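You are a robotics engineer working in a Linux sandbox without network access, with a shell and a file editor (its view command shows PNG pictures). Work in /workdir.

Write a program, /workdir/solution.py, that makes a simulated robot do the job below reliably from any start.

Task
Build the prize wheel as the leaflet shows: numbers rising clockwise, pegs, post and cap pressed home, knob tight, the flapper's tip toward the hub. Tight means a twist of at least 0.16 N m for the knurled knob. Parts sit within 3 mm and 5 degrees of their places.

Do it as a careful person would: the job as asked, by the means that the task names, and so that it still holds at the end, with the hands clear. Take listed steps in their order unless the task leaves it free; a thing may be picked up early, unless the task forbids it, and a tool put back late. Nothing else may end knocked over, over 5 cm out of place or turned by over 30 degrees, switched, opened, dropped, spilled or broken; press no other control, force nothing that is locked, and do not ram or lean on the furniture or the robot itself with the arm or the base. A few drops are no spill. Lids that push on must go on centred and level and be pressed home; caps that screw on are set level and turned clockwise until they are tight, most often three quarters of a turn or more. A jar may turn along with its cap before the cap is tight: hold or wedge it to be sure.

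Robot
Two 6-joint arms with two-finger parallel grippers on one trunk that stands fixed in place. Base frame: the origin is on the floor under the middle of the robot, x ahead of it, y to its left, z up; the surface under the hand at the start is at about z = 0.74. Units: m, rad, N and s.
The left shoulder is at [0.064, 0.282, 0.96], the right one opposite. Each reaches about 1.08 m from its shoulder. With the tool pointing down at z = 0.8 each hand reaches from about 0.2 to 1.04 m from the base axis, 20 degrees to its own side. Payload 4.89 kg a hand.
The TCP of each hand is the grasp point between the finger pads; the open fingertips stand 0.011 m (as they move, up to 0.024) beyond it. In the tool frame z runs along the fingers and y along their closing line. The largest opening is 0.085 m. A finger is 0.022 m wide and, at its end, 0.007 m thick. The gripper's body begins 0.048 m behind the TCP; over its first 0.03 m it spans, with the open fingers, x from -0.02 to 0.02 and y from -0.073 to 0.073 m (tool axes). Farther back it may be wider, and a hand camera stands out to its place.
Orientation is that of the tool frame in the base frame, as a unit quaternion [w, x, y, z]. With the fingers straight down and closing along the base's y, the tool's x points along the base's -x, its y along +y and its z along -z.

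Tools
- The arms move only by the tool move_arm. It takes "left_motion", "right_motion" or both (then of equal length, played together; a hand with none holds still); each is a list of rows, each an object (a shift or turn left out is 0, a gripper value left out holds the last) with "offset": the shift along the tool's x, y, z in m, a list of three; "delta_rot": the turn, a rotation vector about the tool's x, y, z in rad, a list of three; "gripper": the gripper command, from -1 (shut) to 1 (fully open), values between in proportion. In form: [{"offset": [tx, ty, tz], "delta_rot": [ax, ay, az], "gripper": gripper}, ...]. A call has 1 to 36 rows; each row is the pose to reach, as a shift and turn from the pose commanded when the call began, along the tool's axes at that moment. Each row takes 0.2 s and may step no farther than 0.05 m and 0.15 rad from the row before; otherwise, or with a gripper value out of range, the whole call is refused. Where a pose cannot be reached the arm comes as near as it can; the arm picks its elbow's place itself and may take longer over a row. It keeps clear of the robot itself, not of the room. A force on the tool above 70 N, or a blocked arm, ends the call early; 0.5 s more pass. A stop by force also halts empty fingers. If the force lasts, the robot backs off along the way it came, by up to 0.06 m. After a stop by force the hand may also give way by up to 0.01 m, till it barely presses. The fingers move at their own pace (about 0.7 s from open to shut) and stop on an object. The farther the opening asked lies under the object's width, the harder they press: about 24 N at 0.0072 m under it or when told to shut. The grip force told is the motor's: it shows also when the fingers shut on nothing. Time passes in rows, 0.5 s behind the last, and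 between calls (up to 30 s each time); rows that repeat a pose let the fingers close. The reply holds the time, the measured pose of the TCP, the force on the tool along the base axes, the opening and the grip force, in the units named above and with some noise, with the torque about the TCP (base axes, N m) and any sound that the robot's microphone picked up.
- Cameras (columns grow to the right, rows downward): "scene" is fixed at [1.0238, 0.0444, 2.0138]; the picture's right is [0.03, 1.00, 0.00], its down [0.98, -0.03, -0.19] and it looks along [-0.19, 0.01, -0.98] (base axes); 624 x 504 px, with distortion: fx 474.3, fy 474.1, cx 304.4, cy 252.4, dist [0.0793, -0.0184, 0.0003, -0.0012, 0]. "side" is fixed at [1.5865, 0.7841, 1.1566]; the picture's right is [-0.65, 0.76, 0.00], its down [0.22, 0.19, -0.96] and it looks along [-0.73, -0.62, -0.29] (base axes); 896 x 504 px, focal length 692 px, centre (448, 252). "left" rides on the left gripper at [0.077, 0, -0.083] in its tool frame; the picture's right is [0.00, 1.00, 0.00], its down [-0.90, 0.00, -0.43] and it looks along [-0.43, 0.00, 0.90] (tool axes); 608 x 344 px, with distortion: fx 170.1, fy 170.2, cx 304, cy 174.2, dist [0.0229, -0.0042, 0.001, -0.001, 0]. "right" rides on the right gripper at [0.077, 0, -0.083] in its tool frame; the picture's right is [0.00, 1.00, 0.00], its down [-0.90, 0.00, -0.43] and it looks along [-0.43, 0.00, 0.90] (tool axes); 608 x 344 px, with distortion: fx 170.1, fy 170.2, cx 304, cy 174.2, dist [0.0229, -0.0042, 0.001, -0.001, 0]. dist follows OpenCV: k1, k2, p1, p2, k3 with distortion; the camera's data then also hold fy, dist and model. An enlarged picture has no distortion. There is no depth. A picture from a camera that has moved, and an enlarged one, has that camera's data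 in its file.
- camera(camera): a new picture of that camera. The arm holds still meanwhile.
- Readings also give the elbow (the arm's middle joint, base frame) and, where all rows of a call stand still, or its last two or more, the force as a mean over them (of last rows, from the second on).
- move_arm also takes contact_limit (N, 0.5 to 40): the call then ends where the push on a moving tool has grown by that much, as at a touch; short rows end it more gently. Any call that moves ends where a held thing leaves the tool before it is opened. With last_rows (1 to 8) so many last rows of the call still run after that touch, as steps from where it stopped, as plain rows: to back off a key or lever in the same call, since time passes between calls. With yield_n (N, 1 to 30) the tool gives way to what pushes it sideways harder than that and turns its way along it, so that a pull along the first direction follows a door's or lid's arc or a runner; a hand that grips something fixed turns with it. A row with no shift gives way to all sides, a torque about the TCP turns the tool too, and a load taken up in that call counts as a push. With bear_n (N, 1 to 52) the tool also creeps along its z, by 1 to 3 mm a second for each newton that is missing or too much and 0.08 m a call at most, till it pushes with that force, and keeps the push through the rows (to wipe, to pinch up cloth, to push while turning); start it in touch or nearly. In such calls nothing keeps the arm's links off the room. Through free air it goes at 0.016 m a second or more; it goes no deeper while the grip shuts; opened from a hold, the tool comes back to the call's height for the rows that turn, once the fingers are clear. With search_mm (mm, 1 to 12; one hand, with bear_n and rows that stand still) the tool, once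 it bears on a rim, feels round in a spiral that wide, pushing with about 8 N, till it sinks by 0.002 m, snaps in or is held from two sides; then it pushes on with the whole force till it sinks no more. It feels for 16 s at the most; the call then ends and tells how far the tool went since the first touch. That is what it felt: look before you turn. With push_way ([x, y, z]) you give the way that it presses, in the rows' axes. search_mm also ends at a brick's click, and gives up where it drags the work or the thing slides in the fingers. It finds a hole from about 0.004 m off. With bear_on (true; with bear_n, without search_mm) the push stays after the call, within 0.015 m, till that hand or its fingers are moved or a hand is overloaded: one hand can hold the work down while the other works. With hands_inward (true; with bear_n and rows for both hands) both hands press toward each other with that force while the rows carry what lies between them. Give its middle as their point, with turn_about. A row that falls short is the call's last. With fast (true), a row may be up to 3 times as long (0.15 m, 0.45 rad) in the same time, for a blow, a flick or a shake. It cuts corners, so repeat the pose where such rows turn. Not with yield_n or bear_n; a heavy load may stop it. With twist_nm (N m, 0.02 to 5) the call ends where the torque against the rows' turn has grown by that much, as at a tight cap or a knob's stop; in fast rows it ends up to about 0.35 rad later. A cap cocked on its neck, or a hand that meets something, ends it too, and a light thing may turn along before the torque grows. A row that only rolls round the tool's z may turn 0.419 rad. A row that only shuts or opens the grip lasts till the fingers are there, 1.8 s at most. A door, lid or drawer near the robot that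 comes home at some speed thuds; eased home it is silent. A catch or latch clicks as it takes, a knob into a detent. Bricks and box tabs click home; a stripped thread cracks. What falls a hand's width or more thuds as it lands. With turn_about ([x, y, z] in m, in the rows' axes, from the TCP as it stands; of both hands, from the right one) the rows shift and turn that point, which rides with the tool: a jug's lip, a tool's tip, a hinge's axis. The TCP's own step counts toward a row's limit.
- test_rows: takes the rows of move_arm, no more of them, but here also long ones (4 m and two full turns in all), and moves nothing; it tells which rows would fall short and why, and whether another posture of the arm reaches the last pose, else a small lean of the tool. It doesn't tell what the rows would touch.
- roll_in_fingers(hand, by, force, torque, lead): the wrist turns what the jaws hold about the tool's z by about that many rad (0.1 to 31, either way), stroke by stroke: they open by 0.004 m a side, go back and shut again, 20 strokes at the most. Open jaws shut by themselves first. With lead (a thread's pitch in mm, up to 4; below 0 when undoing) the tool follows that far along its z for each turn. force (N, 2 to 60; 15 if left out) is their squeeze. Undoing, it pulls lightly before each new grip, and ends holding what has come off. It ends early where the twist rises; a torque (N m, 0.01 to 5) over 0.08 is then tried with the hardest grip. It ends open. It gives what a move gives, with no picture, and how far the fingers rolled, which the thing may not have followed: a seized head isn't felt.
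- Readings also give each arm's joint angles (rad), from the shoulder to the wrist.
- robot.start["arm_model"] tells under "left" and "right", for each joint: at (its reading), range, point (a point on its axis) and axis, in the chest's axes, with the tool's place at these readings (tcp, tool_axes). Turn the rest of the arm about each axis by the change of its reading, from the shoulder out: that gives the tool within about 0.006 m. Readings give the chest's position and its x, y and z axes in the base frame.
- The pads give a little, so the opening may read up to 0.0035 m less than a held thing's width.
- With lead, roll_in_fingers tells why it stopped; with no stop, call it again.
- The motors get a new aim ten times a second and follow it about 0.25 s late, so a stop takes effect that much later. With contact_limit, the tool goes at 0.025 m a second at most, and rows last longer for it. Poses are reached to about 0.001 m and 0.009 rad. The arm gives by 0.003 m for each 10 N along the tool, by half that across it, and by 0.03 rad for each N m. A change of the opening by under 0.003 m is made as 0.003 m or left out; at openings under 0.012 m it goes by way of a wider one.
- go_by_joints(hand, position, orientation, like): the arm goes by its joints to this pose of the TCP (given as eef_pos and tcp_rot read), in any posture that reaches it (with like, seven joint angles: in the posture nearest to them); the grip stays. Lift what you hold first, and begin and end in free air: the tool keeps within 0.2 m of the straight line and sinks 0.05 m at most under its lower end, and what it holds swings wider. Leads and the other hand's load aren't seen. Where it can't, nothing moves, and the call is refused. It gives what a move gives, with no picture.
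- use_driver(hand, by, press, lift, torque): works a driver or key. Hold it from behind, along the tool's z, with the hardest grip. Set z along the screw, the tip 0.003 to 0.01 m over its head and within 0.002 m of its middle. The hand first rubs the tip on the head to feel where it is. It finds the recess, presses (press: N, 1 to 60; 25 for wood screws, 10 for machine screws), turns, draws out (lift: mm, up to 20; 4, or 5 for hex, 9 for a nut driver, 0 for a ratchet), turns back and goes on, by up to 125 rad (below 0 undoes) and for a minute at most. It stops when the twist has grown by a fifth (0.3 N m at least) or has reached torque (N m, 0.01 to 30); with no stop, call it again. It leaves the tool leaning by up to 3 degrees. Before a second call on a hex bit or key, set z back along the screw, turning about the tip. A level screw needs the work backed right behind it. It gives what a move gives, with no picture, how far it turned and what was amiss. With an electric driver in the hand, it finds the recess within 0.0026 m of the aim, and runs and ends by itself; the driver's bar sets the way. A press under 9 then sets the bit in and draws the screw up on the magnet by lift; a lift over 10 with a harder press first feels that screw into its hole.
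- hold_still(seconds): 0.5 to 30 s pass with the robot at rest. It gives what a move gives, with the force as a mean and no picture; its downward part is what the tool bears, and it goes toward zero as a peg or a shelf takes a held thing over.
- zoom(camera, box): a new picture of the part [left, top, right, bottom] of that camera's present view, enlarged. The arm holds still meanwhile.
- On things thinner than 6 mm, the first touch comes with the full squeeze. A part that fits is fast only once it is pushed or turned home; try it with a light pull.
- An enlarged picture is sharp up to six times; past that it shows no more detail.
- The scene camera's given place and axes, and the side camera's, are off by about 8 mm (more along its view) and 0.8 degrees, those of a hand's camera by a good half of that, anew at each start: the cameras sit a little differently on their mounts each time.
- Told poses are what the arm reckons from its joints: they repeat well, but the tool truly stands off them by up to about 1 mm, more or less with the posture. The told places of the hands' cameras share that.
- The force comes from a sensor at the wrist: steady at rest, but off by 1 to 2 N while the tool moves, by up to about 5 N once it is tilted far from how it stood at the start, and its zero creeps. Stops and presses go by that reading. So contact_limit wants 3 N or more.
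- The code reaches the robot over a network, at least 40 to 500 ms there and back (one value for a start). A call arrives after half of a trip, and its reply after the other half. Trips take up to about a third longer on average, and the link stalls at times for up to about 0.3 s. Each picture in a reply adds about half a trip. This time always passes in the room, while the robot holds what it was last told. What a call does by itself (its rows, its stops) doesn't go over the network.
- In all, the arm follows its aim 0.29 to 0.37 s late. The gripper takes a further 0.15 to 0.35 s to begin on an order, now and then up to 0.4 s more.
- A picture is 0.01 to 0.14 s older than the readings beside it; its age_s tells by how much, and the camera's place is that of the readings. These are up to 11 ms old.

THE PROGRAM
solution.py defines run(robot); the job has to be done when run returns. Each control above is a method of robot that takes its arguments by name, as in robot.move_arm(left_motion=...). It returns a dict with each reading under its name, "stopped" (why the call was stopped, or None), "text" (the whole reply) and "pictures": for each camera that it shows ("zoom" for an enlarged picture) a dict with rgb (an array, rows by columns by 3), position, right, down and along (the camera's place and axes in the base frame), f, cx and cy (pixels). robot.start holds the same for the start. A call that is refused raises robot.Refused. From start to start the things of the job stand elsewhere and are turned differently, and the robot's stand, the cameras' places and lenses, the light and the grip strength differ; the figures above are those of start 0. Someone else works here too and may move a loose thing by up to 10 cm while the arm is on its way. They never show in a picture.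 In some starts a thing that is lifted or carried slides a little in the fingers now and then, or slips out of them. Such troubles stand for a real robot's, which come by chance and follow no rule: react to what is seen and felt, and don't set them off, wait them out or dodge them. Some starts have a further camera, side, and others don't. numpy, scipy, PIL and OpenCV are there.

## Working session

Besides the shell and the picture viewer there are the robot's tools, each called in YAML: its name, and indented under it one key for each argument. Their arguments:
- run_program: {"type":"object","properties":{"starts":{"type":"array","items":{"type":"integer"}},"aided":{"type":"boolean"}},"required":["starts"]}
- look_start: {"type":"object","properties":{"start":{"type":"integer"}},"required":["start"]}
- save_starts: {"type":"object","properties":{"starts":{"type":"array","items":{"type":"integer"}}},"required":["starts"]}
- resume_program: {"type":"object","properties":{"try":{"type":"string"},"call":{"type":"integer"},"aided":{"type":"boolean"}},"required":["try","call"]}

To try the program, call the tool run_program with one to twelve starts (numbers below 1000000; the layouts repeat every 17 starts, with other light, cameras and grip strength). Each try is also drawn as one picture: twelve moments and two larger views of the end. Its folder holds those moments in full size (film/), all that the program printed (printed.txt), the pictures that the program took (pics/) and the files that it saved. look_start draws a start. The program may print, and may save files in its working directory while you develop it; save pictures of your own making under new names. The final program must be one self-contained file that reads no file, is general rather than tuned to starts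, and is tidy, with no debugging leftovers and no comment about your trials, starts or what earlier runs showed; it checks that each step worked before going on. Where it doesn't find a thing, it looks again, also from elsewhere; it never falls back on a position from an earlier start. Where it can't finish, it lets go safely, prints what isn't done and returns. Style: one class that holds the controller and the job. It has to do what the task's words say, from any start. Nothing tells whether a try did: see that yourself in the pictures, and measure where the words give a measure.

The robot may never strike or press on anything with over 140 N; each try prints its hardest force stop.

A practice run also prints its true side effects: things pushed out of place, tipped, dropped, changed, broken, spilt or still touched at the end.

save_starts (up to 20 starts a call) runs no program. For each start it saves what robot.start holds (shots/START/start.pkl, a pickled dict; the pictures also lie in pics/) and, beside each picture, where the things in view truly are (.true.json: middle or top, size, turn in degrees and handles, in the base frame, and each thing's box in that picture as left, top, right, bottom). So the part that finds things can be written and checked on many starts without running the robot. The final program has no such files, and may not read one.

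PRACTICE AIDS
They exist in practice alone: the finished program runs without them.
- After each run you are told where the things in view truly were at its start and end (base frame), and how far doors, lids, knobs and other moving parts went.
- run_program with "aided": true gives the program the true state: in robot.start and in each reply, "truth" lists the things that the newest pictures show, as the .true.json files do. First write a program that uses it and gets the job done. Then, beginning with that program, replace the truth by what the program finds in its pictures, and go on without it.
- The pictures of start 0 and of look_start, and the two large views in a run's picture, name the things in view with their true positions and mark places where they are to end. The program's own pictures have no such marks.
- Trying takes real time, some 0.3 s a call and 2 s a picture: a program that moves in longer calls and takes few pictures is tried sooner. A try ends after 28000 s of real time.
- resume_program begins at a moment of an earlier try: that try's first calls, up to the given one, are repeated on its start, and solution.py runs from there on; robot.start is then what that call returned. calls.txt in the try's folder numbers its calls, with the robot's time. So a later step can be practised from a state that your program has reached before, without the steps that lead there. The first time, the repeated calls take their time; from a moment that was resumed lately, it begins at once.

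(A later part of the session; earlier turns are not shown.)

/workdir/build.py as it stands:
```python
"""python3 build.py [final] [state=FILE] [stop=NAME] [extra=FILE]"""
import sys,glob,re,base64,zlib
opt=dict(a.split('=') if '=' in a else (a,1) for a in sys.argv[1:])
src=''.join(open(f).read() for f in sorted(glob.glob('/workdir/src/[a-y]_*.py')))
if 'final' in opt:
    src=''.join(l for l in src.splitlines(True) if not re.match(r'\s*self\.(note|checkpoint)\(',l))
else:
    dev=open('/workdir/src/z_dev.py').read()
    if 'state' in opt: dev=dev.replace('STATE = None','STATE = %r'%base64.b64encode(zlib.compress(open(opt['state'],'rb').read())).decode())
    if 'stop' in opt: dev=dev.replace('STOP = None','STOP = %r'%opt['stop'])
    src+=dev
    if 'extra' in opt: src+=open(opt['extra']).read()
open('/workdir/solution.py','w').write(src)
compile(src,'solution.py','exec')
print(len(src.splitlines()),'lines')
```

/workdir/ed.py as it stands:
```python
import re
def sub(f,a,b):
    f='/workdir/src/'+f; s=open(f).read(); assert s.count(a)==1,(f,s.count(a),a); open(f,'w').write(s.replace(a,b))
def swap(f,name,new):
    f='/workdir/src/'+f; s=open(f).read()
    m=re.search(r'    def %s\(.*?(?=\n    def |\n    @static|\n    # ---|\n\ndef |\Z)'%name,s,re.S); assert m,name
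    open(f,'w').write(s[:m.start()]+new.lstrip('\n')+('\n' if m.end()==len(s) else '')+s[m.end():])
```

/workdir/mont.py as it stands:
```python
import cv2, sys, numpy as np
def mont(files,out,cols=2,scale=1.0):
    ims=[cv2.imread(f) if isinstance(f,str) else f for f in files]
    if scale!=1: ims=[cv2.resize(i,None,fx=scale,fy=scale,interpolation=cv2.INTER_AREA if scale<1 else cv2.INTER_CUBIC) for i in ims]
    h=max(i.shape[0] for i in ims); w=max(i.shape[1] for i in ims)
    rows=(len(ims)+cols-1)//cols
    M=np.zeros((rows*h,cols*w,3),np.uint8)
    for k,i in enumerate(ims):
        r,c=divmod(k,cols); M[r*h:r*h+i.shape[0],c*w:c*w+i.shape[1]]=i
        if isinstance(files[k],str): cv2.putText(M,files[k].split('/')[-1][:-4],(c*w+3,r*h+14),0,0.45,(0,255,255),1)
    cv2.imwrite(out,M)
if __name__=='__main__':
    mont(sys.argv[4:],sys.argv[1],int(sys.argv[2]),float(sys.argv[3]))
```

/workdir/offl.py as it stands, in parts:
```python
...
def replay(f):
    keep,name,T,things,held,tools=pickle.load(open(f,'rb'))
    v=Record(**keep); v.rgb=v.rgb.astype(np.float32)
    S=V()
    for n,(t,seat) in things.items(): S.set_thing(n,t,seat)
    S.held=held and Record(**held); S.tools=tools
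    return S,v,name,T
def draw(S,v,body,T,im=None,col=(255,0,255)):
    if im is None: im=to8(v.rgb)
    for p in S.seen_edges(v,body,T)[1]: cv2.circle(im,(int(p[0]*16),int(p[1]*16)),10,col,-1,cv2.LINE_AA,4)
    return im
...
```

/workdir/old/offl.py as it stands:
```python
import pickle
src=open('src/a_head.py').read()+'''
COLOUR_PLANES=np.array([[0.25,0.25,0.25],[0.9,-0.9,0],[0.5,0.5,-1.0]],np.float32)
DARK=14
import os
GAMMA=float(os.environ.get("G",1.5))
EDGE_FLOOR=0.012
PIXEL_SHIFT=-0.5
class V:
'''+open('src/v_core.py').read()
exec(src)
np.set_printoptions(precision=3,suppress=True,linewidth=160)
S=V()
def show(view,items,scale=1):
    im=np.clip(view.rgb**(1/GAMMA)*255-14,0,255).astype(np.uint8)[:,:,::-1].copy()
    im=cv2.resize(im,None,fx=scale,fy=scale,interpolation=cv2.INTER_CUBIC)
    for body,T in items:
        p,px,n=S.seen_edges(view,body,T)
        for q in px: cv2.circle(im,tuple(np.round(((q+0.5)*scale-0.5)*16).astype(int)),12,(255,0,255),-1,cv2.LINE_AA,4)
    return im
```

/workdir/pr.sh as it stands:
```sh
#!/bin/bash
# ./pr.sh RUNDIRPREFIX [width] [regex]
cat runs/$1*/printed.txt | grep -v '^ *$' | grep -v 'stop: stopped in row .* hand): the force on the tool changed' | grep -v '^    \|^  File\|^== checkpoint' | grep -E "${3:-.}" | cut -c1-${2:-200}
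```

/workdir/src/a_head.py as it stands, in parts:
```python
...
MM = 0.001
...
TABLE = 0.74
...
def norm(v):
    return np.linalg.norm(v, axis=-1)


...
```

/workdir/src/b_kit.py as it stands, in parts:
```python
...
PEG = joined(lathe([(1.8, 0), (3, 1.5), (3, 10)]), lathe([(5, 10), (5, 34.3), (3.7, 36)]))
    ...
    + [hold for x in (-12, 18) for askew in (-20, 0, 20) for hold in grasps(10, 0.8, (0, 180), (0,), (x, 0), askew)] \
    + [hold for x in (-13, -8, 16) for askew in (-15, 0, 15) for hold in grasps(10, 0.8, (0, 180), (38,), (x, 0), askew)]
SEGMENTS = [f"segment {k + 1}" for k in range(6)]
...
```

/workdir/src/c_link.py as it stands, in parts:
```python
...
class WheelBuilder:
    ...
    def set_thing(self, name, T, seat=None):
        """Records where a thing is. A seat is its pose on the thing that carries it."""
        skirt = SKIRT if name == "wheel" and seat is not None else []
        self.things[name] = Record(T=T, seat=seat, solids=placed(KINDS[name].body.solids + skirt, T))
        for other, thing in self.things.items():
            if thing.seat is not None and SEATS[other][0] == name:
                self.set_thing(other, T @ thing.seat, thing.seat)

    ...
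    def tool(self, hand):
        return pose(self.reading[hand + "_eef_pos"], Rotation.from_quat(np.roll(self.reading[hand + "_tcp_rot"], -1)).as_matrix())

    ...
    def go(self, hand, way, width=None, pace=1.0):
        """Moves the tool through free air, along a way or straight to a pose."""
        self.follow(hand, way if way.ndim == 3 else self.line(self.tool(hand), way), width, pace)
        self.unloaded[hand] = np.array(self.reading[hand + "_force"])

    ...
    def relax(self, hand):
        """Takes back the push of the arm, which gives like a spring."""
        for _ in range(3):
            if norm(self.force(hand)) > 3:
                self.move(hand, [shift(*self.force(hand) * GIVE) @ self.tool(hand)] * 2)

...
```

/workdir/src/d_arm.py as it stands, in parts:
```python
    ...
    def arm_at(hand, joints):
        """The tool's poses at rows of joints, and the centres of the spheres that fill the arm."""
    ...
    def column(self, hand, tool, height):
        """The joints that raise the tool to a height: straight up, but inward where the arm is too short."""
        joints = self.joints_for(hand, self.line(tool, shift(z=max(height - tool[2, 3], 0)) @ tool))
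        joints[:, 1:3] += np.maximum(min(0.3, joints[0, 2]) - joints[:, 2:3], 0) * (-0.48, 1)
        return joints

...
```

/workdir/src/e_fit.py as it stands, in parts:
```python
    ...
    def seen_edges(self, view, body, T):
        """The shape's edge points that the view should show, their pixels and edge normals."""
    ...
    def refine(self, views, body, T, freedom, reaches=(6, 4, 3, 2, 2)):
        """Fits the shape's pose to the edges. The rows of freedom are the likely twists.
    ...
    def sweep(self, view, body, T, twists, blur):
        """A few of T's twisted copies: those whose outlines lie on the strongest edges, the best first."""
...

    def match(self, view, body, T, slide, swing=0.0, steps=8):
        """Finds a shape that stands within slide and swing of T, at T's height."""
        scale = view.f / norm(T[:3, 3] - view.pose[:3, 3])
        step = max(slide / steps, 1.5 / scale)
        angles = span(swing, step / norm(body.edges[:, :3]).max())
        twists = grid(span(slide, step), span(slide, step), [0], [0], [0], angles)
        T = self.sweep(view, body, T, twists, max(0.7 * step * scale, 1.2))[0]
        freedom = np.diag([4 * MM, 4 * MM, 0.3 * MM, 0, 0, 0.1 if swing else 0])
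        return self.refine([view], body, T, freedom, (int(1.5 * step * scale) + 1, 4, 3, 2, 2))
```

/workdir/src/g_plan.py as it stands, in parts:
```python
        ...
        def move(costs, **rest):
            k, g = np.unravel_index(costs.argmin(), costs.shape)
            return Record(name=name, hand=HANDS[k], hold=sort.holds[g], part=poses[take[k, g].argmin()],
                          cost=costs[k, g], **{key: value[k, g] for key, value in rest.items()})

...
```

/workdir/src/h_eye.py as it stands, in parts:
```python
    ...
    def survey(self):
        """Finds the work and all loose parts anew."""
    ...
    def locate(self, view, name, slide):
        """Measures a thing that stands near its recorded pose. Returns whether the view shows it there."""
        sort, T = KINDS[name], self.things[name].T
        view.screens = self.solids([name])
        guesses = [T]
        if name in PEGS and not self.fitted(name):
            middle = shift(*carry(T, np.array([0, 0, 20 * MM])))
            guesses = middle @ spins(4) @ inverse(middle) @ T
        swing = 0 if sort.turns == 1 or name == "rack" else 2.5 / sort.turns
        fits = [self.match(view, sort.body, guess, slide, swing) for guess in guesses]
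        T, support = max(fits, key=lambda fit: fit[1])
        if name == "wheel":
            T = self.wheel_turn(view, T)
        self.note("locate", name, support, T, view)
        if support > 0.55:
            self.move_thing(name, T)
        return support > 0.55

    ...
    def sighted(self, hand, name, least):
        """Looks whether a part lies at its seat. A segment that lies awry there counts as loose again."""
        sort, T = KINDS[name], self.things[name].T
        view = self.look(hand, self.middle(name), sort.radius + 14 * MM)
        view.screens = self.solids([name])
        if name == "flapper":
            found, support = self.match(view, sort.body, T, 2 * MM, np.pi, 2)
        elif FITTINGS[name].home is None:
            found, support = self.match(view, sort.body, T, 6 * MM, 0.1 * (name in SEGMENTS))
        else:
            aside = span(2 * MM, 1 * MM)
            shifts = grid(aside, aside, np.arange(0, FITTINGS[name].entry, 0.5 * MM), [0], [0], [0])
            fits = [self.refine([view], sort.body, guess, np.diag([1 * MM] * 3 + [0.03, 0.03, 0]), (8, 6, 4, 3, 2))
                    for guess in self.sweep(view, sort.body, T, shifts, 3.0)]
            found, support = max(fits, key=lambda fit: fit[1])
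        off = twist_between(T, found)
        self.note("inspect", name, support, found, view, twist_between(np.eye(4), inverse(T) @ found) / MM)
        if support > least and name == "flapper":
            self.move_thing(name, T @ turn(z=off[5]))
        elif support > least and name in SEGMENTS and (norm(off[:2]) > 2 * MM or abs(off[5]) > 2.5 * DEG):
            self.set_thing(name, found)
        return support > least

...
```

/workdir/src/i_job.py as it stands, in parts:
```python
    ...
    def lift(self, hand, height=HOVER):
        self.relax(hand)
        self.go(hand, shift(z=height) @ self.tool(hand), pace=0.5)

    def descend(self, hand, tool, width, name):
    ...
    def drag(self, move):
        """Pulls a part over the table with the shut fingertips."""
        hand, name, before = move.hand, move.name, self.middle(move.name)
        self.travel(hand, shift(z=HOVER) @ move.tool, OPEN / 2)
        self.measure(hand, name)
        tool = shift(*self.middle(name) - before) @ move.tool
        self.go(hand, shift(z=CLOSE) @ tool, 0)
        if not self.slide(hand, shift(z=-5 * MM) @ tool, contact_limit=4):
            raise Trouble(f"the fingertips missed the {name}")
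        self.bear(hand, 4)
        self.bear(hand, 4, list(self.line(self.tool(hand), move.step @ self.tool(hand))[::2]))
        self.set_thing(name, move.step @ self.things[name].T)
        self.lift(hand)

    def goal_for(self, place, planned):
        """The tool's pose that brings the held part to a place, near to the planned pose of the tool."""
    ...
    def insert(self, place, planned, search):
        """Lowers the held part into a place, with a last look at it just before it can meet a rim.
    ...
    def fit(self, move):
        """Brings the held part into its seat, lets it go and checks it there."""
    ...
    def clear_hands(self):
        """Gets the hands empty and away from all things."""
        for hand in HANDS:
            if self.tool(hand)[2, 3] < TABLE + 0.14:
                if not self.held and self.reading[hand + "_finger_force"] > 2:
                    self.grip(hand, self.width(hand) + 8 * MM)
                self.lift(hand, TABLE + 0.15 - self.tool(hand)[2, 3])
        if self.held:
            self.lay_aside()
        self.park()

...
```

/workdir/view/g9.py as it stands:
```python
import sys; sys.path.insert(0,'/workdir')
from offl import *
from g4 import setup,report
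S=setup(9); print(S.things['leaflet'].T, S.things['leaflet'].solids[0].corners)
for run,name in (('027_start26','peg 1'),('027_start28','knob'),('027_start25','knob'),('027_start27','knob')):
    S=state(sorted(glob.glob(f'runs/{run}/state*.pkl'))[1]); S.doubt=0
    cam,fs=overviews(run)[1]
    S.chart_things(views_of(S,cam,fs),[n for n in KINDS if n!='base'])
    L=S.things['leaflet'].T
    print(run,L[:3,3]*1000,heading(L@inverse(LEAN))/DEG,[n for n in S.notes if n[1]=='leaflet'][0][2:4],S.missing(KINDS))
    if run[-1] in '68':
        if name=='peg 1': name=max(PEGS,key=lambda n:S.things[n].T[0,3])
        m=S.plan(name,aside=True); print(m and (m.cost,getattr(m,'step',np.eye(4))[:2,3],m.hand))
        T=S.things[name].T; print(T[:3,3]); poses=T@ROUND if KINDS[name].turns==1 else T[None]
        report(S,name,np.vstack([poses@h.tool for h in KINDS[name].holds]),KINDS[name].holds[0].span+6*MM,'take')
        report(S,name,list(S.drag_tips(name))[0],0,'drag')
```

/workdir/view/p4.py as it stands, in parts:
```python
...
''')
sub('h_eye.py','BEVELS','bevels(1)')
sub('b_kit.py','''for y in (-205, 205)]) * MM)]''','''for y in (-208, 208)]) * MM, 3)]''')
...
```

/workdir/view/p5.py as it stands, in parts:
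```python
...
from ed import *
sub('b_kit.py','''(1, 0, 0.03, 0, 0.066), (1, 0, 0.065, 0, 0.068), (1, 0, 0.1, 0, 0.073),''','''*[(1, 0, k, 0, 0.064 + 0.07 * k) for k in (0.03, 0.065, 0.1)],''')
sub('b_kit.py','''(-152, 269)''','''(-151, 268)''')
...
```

View /workdir/view/a.jpg

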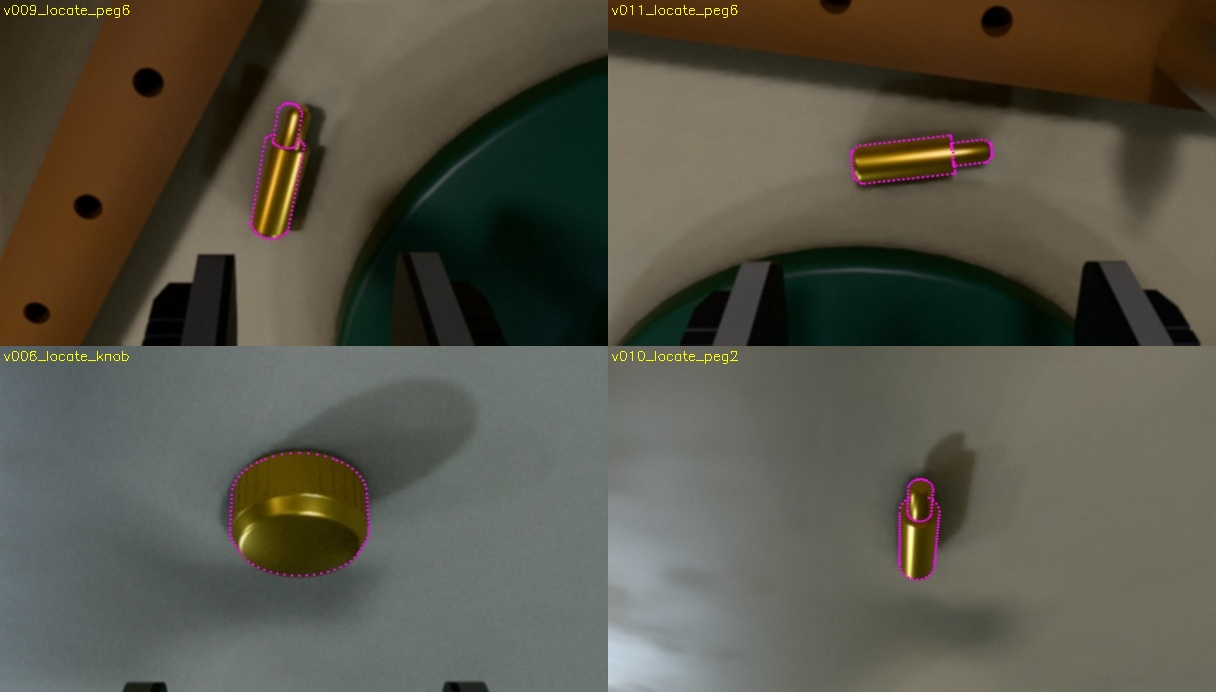

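```bash
cd /workdir; cat > view/drops.py <<'E'
import re,glob,numpy as np
for f in sorted(glob.glob('/workdir/runs/*/printed.txt')):
    L=open(f).read().splitlines(); loc={}; tg=0; base=None; ng=0
    for i,l in enumerate(L):
        m=re.match(r'\[\d+ (\d+)s\] (locate|DROP) (\w+(?: \d(?= [01(]))?) (?:[\d.]+ )?\(([-\d.]+) ([-\d.]+) ([-\d.]+)',l)
        g=re.match(r'\[\d+ (\d+)s\] grip',l)
        if g: tg=int(g.group(1)); ng+=1
        if not m: continue
        p=np.array(m.groups()[3:],float); n=m.group(3)
        if m.group(2)=='locate':
            loc[n]=p
            if n=='base': base=p
        else:
            after=next((re.search(r'\(([-\d.]+) ([-\d.]+)',x).groups() for x in L[i:] if 'locate '+n in x),None)
            print(f.split('/')[-2],n,'grip#',ng,'dt',int(m.group(1))-tg,'moved %.0f'%np.hypot(*(p-loc.get(n,p))[:2]),'z',p[2],'to base %.0f'%np.hypot(*(p-base)[:2]) if base is not None else '', 'landed %.0f off'%np.hypot(*(np.array(after,float)-p[:2])) if after else '')
E
python3 view/drops.py
```

```text
015_start0 peg 3 grip# 11 dt 3 moved 58 z 89.7  landed 50 off
018_start17 segment 5 grip# 8 dt 4 moved 77 z 104.9 to base 401 landed 54 off
018_start17 peg 3 grip# 12 dt 4 moved 22 z 151.2 to base 109 
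019_start17 segment 6 grip# 9 dt 1 moved 0 z 49.4 to base 361 landed 3 off
019_start17 peg 1 grip# 18 dt 4 moved 88 z 80.1 to base 444 landed 100 off
019_start17 cover grip# 22 dt 3 moved 243 z 90.2 to base 261 landed 91 off
019_start18 segment 1 grip# 3 dt 3 moved 166 z 61.4 to base 345 landed 82 off
019_start18 segment 6 grip# 9 dt 4 moved 107 z 108.8 to base 117 landed 62 off
019_start19 peg 3 grip# 13 dt 4 moved 88 z 143.3 to base 362 landed 52 off
020_start24 peg 4 grip# 9 dt 2 moved 1 z 54.5 to base 262 landed 27 off
027_start27 segment 5 grip# 7 dt 1 moved 0 z 49.8 to base 485 landed 2 off
027_start27 peg 3 grip# 10 dt 1 moved 1 z 53.4 to base 163 landed 0 off
028_start30 segment 3 grip# 7 dt 2 moved 0 z 50.0 to base 555 landed 5 off
028_start30 peg 6 grip# 14 dt 2 moved 0 z 55.4 to base 369 landed 101 off
028_start43 peg 1 grip# 2 dt 1 moved 2 z 7.7 to base 165 landed 4 off
028_start45 segment 1 grip# 5 dt 3 moved 17 z 130.9 to base 347 landed 17 off
028_start45 segment 6 grip# 11 dt 4 moved 180 z 61.0 to base 377 landed 82 off
028_start45 peg 6 grip# 13 dt 2 moved 0 z 54.9 to base 122 landed 184 off
028_start45 peg 2 grip# 18 dt 6 moved 463 z 50.3 to base 184 landed 4 off
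```

```bash
cd /workdir; python3 - <<'E'
from ed import *
sub('b_kit.py','''(-13, -8, 16)''','''(-7, 12)''')
sub('i_job.py','''        self.set_thing(name, move.step @ self.things[name].T)
        self.lift(hand)
''','''        self.set_thing(name, move.step @ self.things[name].T)
        self.lift(hand)
        self.survey()
''')
sub('i_job.py','''                self.lift(hand, TABLE + 0.15 - self.tool(hand)[2, 3])
''','''                self.relax(hand)
                self.go(hand, self.arm_at(hand, self.column(hand, self.tool(hand), TABLE + 0.15))[0], pace=0.5)
''')
sub('e_fit.py','''swing=0.0, steps=8):
        """Finds a shape that stands within slide and swing of T, at T's height."""''','''swing=0.0, steps=8, tries=1):
        """Finds a shape that stands within slide and swing of T, at T's height."""''')
sub('e_fit.py','''        T = self.sweep(view, body, T, twists, max(0.7 * step * scale, 1.2))[0]
        freedom = np.diag([4 * MM, 4 * MM, 0.3 * MM, 0, 0, 0.1 if swing else 0])
        return self.refine([view], body, T, freedom, (int(1.5 * step * scale) + 1, 4, 3, 2, 2))
''','''        guesses = self.sweep(view, body, T, twists, max(0.7 * step * scale, 1.2))[:tries]
        freedom = np.diag([4 * MM, 4 * MM, 0.3 * MM, 0, 0, 0.1 if swing else 0])
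        return self.best_fit(self.refine([view], body, guess, freedom, (int(1.5 * step * scale) + 1, 4, 3, 2, 2))
                             for guess in guesses)

    @staticmethod
    def best_fit(fits):
        return max(fits, key=lambda fit: fit[1])
''')
sub('h_eye.py','''        fits = [self.match(view, sort.body, guess, slide, swing) for guess in guesses]
        T, support = max(fits, key=lambda fit: fit[1])
''','''        T, support = self.best_fit(self.match(view, sort.body, guess, slide, swing, tries=3) for guess in guesses)
''')
sub('h_eye.py','''            fits = [self.refine([view], sort.body, guess, np.diag([1 * MM] * 3 + [0.03, 0.03, 0]), (8, 6, 4, 3, 2))
                    for guess in self.sweep(view, sort.body, T, shifts, 3.0)]
            found, support = max(fits, key=lambda fit: fit[1])
''','''            freedom = np.diag([1 * MM] * 3 + [0.03, 0.03, 0])
            found, support = self.best_fit(self.refine([view], sort.body, guess, freedom, (8, 6, 4, 3, 2))
                                           for guess in self.sweep(view, sort.body, T, shifts, 3.0))
''')
E
cat > view/g10.py <<'E'
import sys,re; sys.path.insert(0,'/workdir')
from offl import *
n=0
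for f in sorted(glob.glob('runs/028*/v*_locate_*.pkl')):
    S,v,name,T=replay(f)
    if name in ('wheel','leaflet','base') and n%6: n+=1; continue
    n+=1
    old=S.things[name].T
    S.locate(v,name,14*MM if name not in('wheel','base') else 8*MM); _,_,sup,F,_=S.notes[-1]
    d=norm((F-T)[:3,3])/MM
    if d>0.7 or sup<0.75: print(f[5:],'%.2f'%sup,'%.1f'%d)
print(n)
E
time python3 view/g10.py; python3 view/g9.py | tail -n +10 | grep -v ' left' | head -9
```

```text
028_start29/v009_locate_peg6.pkl 0.53 0.0
028_start29/v012_locate_rack.pkl 0.87 1.7
028_start29/v014_locate_rack.pkl 0.80 1.3
028_start29/v065_locate_rack.pkl 0.52 4.9
028_start29/v155_locate_rack.pkl 0.73 1.7
028_start29/v167_locate_post.pkl 0.82 12.3
028_start30/v007_locate_rack.pkl 0.69 3.5
028_start30/v008_locate_peg6.pkl 0.49 42.0
028_start30/v011_locate_rack.pkl 0.81 1.8
028_start30/v013_locate_rack.pkl 0.45 7.2
028_start43/v075_locate_peg6.pkl 0.77 45.1
028_start43/v076_locate_rack.pkl 0.88 2.6
028_start45/v190_locate_flapper.pkl 0.24 5.0
028_start45/v200_locate_post.pkl 0.75 0.0
399
027_start26 [ 610.785 -120.457  739.994] 0.06574820834886701 (1.0047619047619047, 1.77574223279953) []
(np.float64(7.6654544942464256), array([-0.05 , -0.049]), 'right')
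[ 1.007 -0.138  0.745]
take right 221 margin -1.9 hand 36 34.8 arm 9 -4.9 [ 0.096  1.289  0.756 -0.618  1.313  2.798] [ 1.011 -0.132  0.766]
take right 218 margin -1.9 hand 41 12.8 arm 9 -4.9 [ 0.096  1.289  0.756 -0.618  1.313 -0.344] [ 1.011 -0.132  0.766]
take right 52 margin -6.0 hand 41 -4.3 arm 9 -9.0 [ 0.09   1.298  0.824 -0.741  1.282 -0.302] [ 1.011 -0.13   0.765]
drag right 241 margin 4.4 hand 41 15.1 arm 9 1.4 [ 0.144  1.278  0.741 -0.625  1.502 -0.095] [ 1.011 -0.13   0.775]
drag right 457 margin 3.0 hand 41 16.7 arm 9 0.0 [ 0.142  1.281  0.735 -0.625  1.501 -0.097] [ 1.012 -0.131  0.775]
drag right 398 margin 2.5 hand 82 34.0 arm 8 -0.5 [ 0.08   1.277  0.871 -0.769  1.252  2.828] [ 1.007 -0.133  0.774]
real	0m23.128s
user	0m27.798s
sys	0m0.558s
```

```bash
cd /workdir; grep -B2 -A6 v075 runs/028_start43/printed.txt | cut -c1-170; cat > view/g11.py <<'E'
import sys,re; sys.path.insert(0,'/workdir')
from offl import *
ims=[]
for f in ('runs/028_start43/v075_locate_peg6.pkl','runs/028_start29/v009_locate_peg6.pkl'):
    S,v,name,T=replay(f)
    print(S.things[name].T[:3,3])
    S.locate(v,name,14*MM); _,_,sup,F,_=S.notes[-1]
    ims.append(np.hstack([draw(S,v,PEG,T),draw(S,v,PEG,F)]))
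cv2.imwrite('view/a.jpg',np.vstack(ims))
E
python3 view/g11.py
```

```text
== checkpoint 356 real 702
[356 663s] plan peg 6 left  tilt 20 w10 cost 3.9 turn 0 [0.61 0.29]
[359 674s] locate peg 6 0.7251 (632.6 -250.5 4.8 h-135.6 t90.0) v075
[359 674s] locate rack 0.893 (676.5 -197.1 0.0 h89.8 t0.0) v076
   stop: stopped in row 2 (left hand): the force on the tool changed by as much as was asked; the commanded pose now li
[361 679s] at grasp [-0.75 -0.59  2.3   4.24 -6.38  1.26] [0.2 0.1 0. ]
[362 680s] grip 0.0097 0.01 [ 0.1  0.4 -0.2]
   stop: stopped in row 2 (left hand): the force on the tool changed by as much as was asked; the commanded pose now li
[365 689s] laid peg 6 0.00165
[ 0.632 -0.249  0.745]
[ 0.611 -0.072  0.745]
```

View /workdir/view/a.jpg

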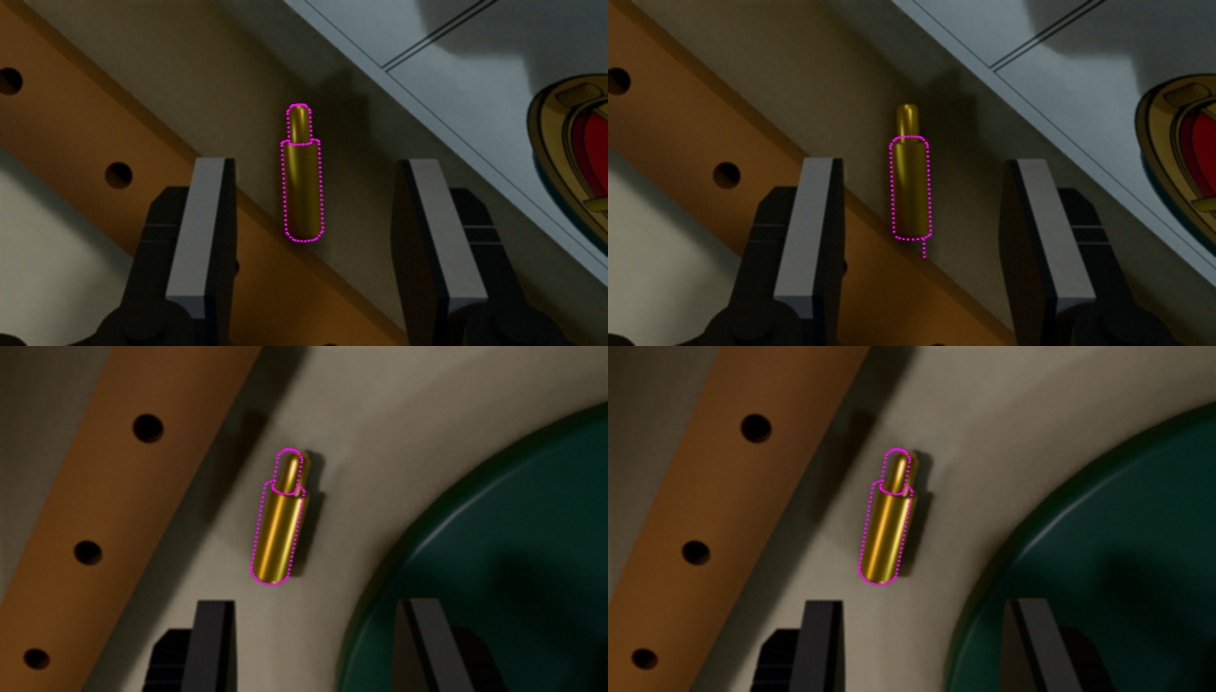

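```bash
cd /workdir; python3 - <<'E'
from ed import *
sub('e_fit.py','''swing=0.0, steps=8, tries=1):''','''swing=0.0, steps=8):''')
sub('e_fit.py','''        guesses = self.sweep(view, body, T, twists, max(0.7 * step * scale, 1.2))[:tries]
        freedom = np.diag([4 * MM, 4 * MM, 0.3 * MM, 0, 0, 0.1 if swing else 0])
        return self.best_fit(self.refine([view], body, guess, freedom, (int(1.5 * step * scale) + 1, 4, 3, 2, 2))
                             for guess in guesses)

    @staticmethod
    def best_fit(fits):
        return max(fits, key=lambda fit: fit[1])
''','''        T = self.sweep(view, body, T, twists, max(0.7 * step * scale, 1.2))[0]
        freedom = np.diag([4 * MM, 4 * MM, 0.3 * MM, 0, 0, 0.1 if swing else 0])
        return self.refine([view], body, T, freedom, (int(1.5 * step * scale) + 1, 4, 3, 2, 2))

    def best_fit(self, view, body, fits):
        """Of some poses with their supports, the one that explains the most of a view."""
        return max(fits, key=lambda fit: fit[1] * len(self.seen_edges(view, body, fit[0])[0]) ** 0.5)
''')
sub('h_eye.py','''self.best_fit(self.match(view, sort.body, guess, slide, swing, tries=3) for guess in guesses)''','''self.best_fit(view, sort.body, [self.match(view, sort.body, guess, slide, swing) for guess in guesses])''')
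sub('h_eye.py','''            found, support = self.best_fit(self.refine([view], sort.body, guess, freedom, (8, 6, 4, 3, 2))
                                           for guess in self.sweep(view, sort.body, T, shifts, 3.0))
''','''            found, support = self.best_fit(view, sort.body, [self.refine([view], sort.body, guess, freedom, (8, 6, 4, 3, 2))
                                                             for guess in self.sweep(view, sort.body, T, shifts, 3.0)])
''')
E
python3 view/g10.py | grep -v rack; python3 build.py
```

```text
028_start29/v009_locate_peg6.pkl 0.53 0.0
028_start29/v167_locate_post.pkl 0.82 12.3
028_start30/v008_locate_peg6.pkl 0.37 47.4
028_start43/v075_locate_peg6.pkl 0.73 0.0
028_start45/v006_locate_knob.pkl 0.73 0.0
028_start45/v190_locate_flapper.pkl 0.21 0.2
028_start45/v200_locate_post.pkl 0.75 0.0
399
1828 lines
```

run_program:
  starts: [60,31,32,33]

```text
start 60: the program ran to its end; ended at 700 s after 534 calls; force stops 0; side effects: none; picture: runs/029_start60/film.png
truly, at the start (base frame, m): thrust bearing middle [0.991, -0.019, 0.745], turned -81.0 degrees; wooden wheel middle [0.918, -0.498, 0.752], turned -18.0 degrees; red segment middle [0.826, 0.111, 0.746], turned -89.0 degrees; yellow segment middle [0.668, 0.29, 0.746], turned -16.0 degrees; green segment middle [0.845, 0.319, 0.746], turned 87.0 degrees; white segment middle [1.039, 0.219, 0.746], turned -9.0 degrees; blue segment middle [0.964, 0.07, 0.746], turned -172.0 degrees; orange segment middle [0.933, 0.198, 0.746], turned 106.0 degrees; hub cover middle [0.666, -0.574, 0.748], turned 56.0 degrees; red flapper middle [0.72, 0.162, 0.745], turned -40.0 degrees; brass peg middle [0.738, -0.269, 0.745], turned -112.0 degrees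; brass peg middle [0.654, -0.453, 0.745], turned -113.0 degrees; brass peg middle [0.667, -0.371, 0.745], turned 85.0 degrees; brass peg middle [0.593, -0.464, 0.745], turned -94.0 degrees; brass peg middle [1.02, -0.126, 0.745], turned 44.0 degrees; brass peg middle [0.645, -0.238, 0.745], turned 133.0 degrees
truly, at the end (base frame, m): thrust bearing middle [0.84, -0.14, 0.767], turned -118.0 degrees; wooden wheel middle [0.84, -0.14, 0.784], turned -71.0 degrees; red segment middle [0.887, -0.087, 0.79], turned 139.0 degrees; yellow segment middle [0.91, -0.154, 0.79], turned 79.0 degrees; green segment middle [0.863, -0.209, 0.79], turned 19.0 degrees; white segment middle [0.791, -0.194, 0.79], turned -42.0 degrees; blue segment middle [0.77, -0.126, 0.79], turned -101.0 degrees; orange segment middle [0.817, -0.073, 0.79], turned -161.0 degrees; hub cover middle [0.666, -0.574, 0.748], turned 56.0 degrees; red flapper middle [0.72, 0.162, 0.745], turned -40.0 degrees; brass peg middle [0.737, -0.175, 0.797], turned 170.0 degrees; brass peg middle [0.714, 0.01, 0.745], turned 140.0 degrees; brass peg middle [0.944, -0.106, 0.798], turned 14.0 degrees; brass peg middle [0.922, -0.212, 0.797], turned -71.0 degrees; brass peg middle [1.02, -0.126, 0.745], turned 44.0 degrees; brass peg middle [0.861, -0.033, 0.797], turned 115.0 degrees
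.9918 (613.4 -121.4 -0.2 h0.6 t61.0) v101
== checkpoint 510 real 954
Setback: no hand can take the peg 1.
[511 646s] work wheel 0.8879 (840.8 -140.5 31.6 h18.5 t0.0)
[512 646s] locate leaflet 0.9892 (613.3 -121.4 -0.2 h0.6 t61.0) v102
== checkpoint 522 real 970
Setback: no hand can take the peg 1.
[523 646s] work wheel 0.9022 (840.9 -140.5 31.6 h18.5 t0.0)
[524 646s] locate leaflet 0.9918 (613.3 -121.4 -0.2 h0.6 t61.0) v103
== checkpoint 534 real 987
Setback: no hand can take the peg 1.
Not done: peg 1, peg 2, peg 3, peg 4, peg 5, peg 6, cover, knob, post, flapper, cap.
real 987 s, 534 calls

start 31: the program ran to its end; ended at 1168 s after 632 calls; force stops 0; side effects: none; picture: runs/029_start31/film.png
truly, at the start (base frame, m): thrust bearing middle [0.873, 0.122, 0.745], turned 90.0 degrees; wooden wheel middle [0.88, -0.363, 0.752], turned 91.0 degrees; red segment middle [0.969, 0.235, 0.746], turned 164.0 degrees; yellow segment middle [0.617, 0.41, 0.746], turned 174.0 degrees; green segment middle [0.775, 0.397, 0.746], turned 117.0 degrees; white segment middle [0.538, 0.251, 0.746], turned -13.0 degrees; blue segment middle [0.766, 0.191, 0.746], turned -174.0 degrees; orange segment middle [1.021, 0.363, 0.746], turned 152.0 degrees; hub cover middle [0.641, -0.492, 0.748], turned 32.0 degrees; red flapper middle [0.631, 0.014, 0.745], turned -95.0 degrees; brass peg middle [0.659, -0.376, 0.745], turned 107.0 degrees; brass peg middle [0.59, -0.191, 0.745], turned 26.0 degrees; brass peg middle [0.626, 0.105, 0.745], turned -3.0 degrees; brass peg middle [0.68, -0.227, 0.745], turned -133.0 degrees; brass peg middle [0.776, 0.129, 0.745], turned 142.0 degrees; brass peg middle [0.964, -0.11, 0.745], turned 33.0 degrees
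truly, at the end (base frame, m): thrust bearing middle [0.791, -0.09, 0.767], turned 24.0 degrees; wooden wheel middle [0.79, -0.089, 0.784], turned 33.0 degrees; red segment middle [0.854, -0.123, 0.79], turned 63.0 degrees; yellow segment middle [0.794, -0.162, 0.79], turned 3.0 degrees; green segment middle [0.729, -0.129, 0.79], turned -57.0 degrees; white segment middle [0.726, -0.057, 0.79], turned -117.0 degrees; blue segment middle [0.786, -0.018, 0.79], turned -177.0 degrees; orange segment middle [0.85, -0.051, 0.79], turned 123.0 degrees; hub cover middle [0.791, -0.09, 0.804], turned 62.0 degrees; red flapper middle [0.79, 0.037, 0.801], turned 90.0 degrees; brass peg middle [0.84, 0.008, 0.792], turned 45.0 degrees; brass peg middle [0.74, -0.187, 0.792], turned -66.0 degrees; brass peg middle [0.849, -0.181, 0.792], turned -11.0 degrees; brass peg middle [0.681, -0.095, 0.792], turned 154.0 degrees; brass peg middle [0.899, -0.084, 0.793], turned -31.0 degrees; brass peg middle [0.731, 0.002, 0.792], turned 86.0 degrees
mmanded pose now l
[620 1150s] touched cap [-0.21  0.25  1.6   3.54  5.24 -1.47] [ 0.7 -1.3  0.2]
[622] heard snap cap
[622 1153s] pressed cap 12 True [-0.21  0.35 -0.    4.76  3.65  1.33] [-1.4  0.3 12.5]
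[627 1158s] locate wheel 1 (790.5 -89.3 31.4 h3.0 t0.0) v178
[628 1158s] inspect cap 0.9815 (790.4 52.1 66.8 h90.0 t0.3) v179 [-0.37 -0.07  0.48  0.24  5.63 -0.  ]
[630 1162s] locate wheel 0.9635 (790.7 -89.3 31.3 h3.0 t0.0) v180
[631 1162s] inspect flapper 0.9285 (790.1 52.5 56.2 h-90.8 t0.0) v181 [ -0.01  -0.22  -0.08   0.     0.   -14.69]
The prize wheel is built.
real 1728 s, 632 calls

start 32: the program ran to its end; ended at 1073 s after 622 calls; force stops 0; side effects: none; picture: runs/029_start32/film.png
truly, at the start (base frame, m): thrust bearing middle [0.594, 0.078, 0.745], turned -174.0 degrees; wooden wheel middle [0.882, -0.487, 0.752], turned -138.0 degrees; red segment middle [0.779, 0.098, 0.746], turned 97.0 degrees; yellow segment middle [0.576, 0.307, 0.746], turned -112.0 degrees; green segment middle [0.759, 0.294, 0.746], turned -59.0 degrees; white segment middle [0.503, 0.18, 0.746], turned 32.0 degrees; blue segment middle [1.044, 0.1, 0.746], turned -92.0 degrees; orange segment middle [1.021, -0.038, 0.746], turned -110.0 degrees; hub cover middle [0.577, -0.566, 0.748], turned 36.0 degrees; red flapper middle [0.844, 0.04, 0.745], turned 89.0 degrees; brass peg middle [0.551, -0.453, 0.745], turned -124.0 degrees; brass peg middle [0.69, 0.007, 0.745], turned 71.0 degrees; brass peg middle [0.541, -0.301, 0.745], turned -146.0 degrees; brass peg middle [0.62, -0.464, 0.745], turned 1.0 degrees; brass peg middle [0.702, 0.07, 0.745], turned 47.0 degrees; brass peg middle [0.661, -0.413, 0.745], turned -9.0 degrees
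truly, at the end (base frame, m): thrust bearing middle [0.741, -0.19, 0.767], turned -180.0 degrees; wooden wheel middle [0.74, -0.19, 0.784], turned -32.0 degrees; red segment middle [0.802, -0.229, 0.79], turned 58.0 degrees; yellow segment middle [0.738, -0.262, 0.79], turned -2.0 degrees; green segment middle [0.677, -0.224, 0.79], turned -62.0 degrees; white segment middle [0.679, -0.153, 0.79], turned -122.0 degrees; blue segment middle [0.743, -0.118, 0.79], turned 178.0 degrees; orange segment middle [0.804, -0.157, 0.79], turned 118.0 degrees; hub cover middle [0.741, -0.19, 0.804], turned 81.0 degrees; red flapper middle [0.74, -0.063, 0.801], turned 90.0 degrees; brass peg middle [0.798, -0.098, 0.792], turned 31.0 degrees; brass peg middle [0.689, -0.094, 0.792], turned 161.0 degrees; brass peg middle [0.683, -0.283, 0.792], turned -128.0 degrees; brass peg middle [0.792, -0.286, 0.792], turned -36.0 degrees; brass peg middle [0.631, -0.187, 0.792], turned -154.0 degrees; brass peg middle [0.849, -0.194, 0.792], turned -52.0 degrees
pose now li
[610] heard snap cap
[610 1057s] touched cap [ 0.35  0.3   0.29 -3.18  2.43 -0.72] [-0.3  0.4  0.6]
[612 1060s] pressed cap 12 True [ 0.45  0.2  -0.21 -5.23 -3.56 -0.72] [-3.2  2.5 11.6]
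[617 1065s] locate wheel 0.9156 (739.8 -191.4 31.1 h177.9 t0.0) v169
[618 1065s] inspect cap 0.9815 (740.1 -48.5 66.6 h90.2 t0.3) v170 [ 0.03 -0.1   0.19  1.82 -5.78  0.  ]
[620 1068s] locate wheel 0.9062 (740.1 -190.7 31.2 h178.0 t0.0) v171
[621 1068s] inspect flapper 0.9639 (740.2 -48.3 56.3 h-90.4 t0.0) v172 [-0.24  0.19 -0.15  0.    0.   -3.46]
The prize wheel is built.
real 1629 s, 622 calls

start 33: the program ran to its end; ended at 1373 s after 697 calls; force stops 0; side effects: none; picture: runs/029_start33/film.png
truly, at the start (base frame, m): thrust bearing middle [0.571, 0.083, 0.745], turned 156.0 degrees; wooden wheel middle [0.835, -0.448, 0.752], turned 117.0 degrees; red segment middle [0.964, 0.054, 0.746], turned -57.0 degrees; yellow segment middle [0.785, 0.266, 0.746], turned -45.0 degrees; green segment middle [0.763, 0.405, 0.746], turned 142.0 degrees; white segment middle [0.636, 0.192, 0.746], turned -74.0 degrees; blue segment middle [0.591, 0.294, 0.746], turned -178.0 degrees; orange segment middle [0.905, -0.201, 0.746], turned -105.0 degrees; hub cover middle [0.559, -0.562, 0.748], turned 16.0 degrees; red flapper middle [0.549, 0.162, 0.745], turned 156.0 degrees; brass peg middle [0.581, -0.017, 0.745], turned 108.0 degrees; brass peg middle [0.611, -0.142, 0.745], turned -32.0 degrees; brass peg middle [0.582, -0.389, 0.745], turned 131.0 degrees; brass peg middle [0.626, -0.276, 0.745], turned 107.0 degrees; brass peg middle [0.755, -0.255, 0.745], turned 50.0 degrees; brass peg middle [0.615, -0.049, 0.745], turned 94.0 degrees
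truly, at the end (base frame, m): thrust bearing middle [0.741, -0.14, 0.767], turned 152.0 degrees; wooden wheel middle [0.74, -0.14, 0.784], turned -87.0 degrees; red segment middle [0.804, -0.173, 0.79], turned 62.0 degrees; yellow segment middle [0.744, -0.212, 0.79], turned 2.0 degrees; green segment middle [0.68, -0.179, 0.79], turned -57.0 degrees; white segment middle [0.677, -0.107, 0.79], turned -117.0 degrees; blue segment middle [0.737, -0.069, 0.79], turned -178.0 degrees; orange segment middle [0.801, -0.101, 0.79], turned 122.0 degrees; hub cover middle [0.74, -0.141, 0.804], turned 61.0 degrees; red flapper middle [0.74, -0.013, 0.801], turned 91.0 degrees; brass peg middle [0.682, -0.048, 0.792], turned 170.0 degrees; brass peg middle [0.632, -0.145, 0.792], turned -141.0 degrees; brass peg middle [0.791, -0.044, 0.792], turned 70.0 degrees; brass peg middle [0.799, -0.232, 0.792], turned -76.0 degrees; brass peg middle [0.69, -0.237, 0.792], turned -153.0 degrees; brass peg middle [0.849, -0.135, 0.792], turned -39.0 degrees
ommanded pose now li
[685 1355s] touched cap [0.28 0.08 1.12 0.   0.   2.17] [ 0.  -0.2  1.4]
[687] heard snap cap
[687 1358s] pressed cap 12 True [ 0.58 -0.02 -0.28 -0.26 -1.98  2.17] [-2.9  1.7 13. ]
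[692 1364s] locate wheel 0.9377 (739.8 -140.9 31.3 h-177.5 t0.0) v179
[693 1364s] inspect cap 0.963 (740.0 2.0 66.6 h90.2 t0.5) v180 [ 0.06  0.25  0.15  6.19 -6.41 -0.  ]
[695 1367s] locate wheel 0.8906 (739.6 -140.5 31.4 h-177.4 t0.0) v181
[696 1367s] inspect flapper 0.9878 (739.9 2.3 56.4 h-89.7 t0.0) v182 [-0.41 -0.27 -0.1   0.    0.   -3.15]
The prize wheel is built.
real 1950 s, 697 calls
```

```bash
cd /workdir; ls; wc -l src/*.py solution.py; ./pr.sh 029_start60 170 'plan|Setback|DROP' | head -80
```

```text
build.py
corr0.pkl
ed.py
mont.py
offl.py
old
pics
pr.sh
rel.pkl
runs
shots
solution.py
src
start0
survey
t_find.py
t_load.py
t_plan.py
t_truth.py
t_wheel.py
truth.pkl
view
   222 src/a_head.py
   190 src/b_kit.py
   140 src/c_link.py
   112 src/d_arm.py
   127 src/e_fit.py
   140 src/f_find.py
   181 src/g_plan.py
   303 src/h_eye.py
   324 src/i_job.py
    89 src/z_dev.py
  1828 solution.py
  3656 total
[43 59s] plan bearing left  tilt -35 w48 cost 0.9 turn 0 
Setback: the bearing isn't where it was.
[60 85s] plan bearing left  tilt -45 w48 cost 1.8 turn 0 
[68 111s] DROP bearing (952.0 -65.8 86.6 h-37.6 t0.2)
Setback: the bearing slipped out of the fingers.
[83 119s] plan bearing left  tilt -45 w48 cost 1.5 turn 0 
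[98 152s] plan wheel right  tilt 0 w38 cost 0.0 turn 0 
[123 198s] plan segment 1 left  tilt 0 w53 cost 0.3 turn 0 
[139 222s] plan segment 2 left  tilt -12 w53 cost 0.6 turn 0 
[156 247s] plan segment 3 left  tilt -45 w53 cost 1.5 turn 0 
[171 267s] plan segment 4 left  tilt -35 w53 cost 1.9 turn -90 
[181 288s] plan segment 4 left  tilt -35 w53 cost 0.7 turn 0 
[197 314s] plan segment 5 left  tilt -24 w53 cost 1.7 turn -60 
[207 334s] plan segment 5 left  tilt -24 w53 cost 0.5 turn 0 
[223 358s] plan segment 6 left  tilt -24 w53 cost 0.6 turn 0 
[238 377s] plan peg 3 right  tilt 45 w10 cost 0.4 turn 0 
[255 405s] plan peg 2 right  tilt 45 w10 cost 0.5 turn 0 
Setback: the peg 2 isn't in its seat.
[298 439s] plan peg 4 right  tilt 45 w10 cost 0.7 turn 0 
[314 474s] plan peg 6 left  tilt 35 w10 cost 0.4 turn 0 
[340 513s] plan peg 5 right  tilt 45 w10 cost 1.0 turn 0 
Setback: the peg 5 has slid too far in the fingers.
[371 551s] plan peg 2 right  tilt 45 w10 cost 1.6 turn 0 
[387 580s] plan peg 5 right rough tilt 15 w10 cost 4.8 turn 0 [0.59 0.23]
[398 601s] plan peg 5 left  tilt 45 w10 cost 1.3 turn 60 
[407 614s] plan peg 5 left  tilt 45 w10 cost 0.2 turn 0 
Setback: no hand can take the peg 1.
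Setback: no hand can take the peg 1.
Setback: no hand can take the peg 1.
Setback: no hand can take the peg 1.
Setback: no hand can take the peg 1.
Setback: no hand can take the peg 1.
Setback: no hand can take the peg 1.
Setback: no hand can take the peg 1.
Setback: no hand can take the peg 1.
Setback: no hand can take the peg 1.
```

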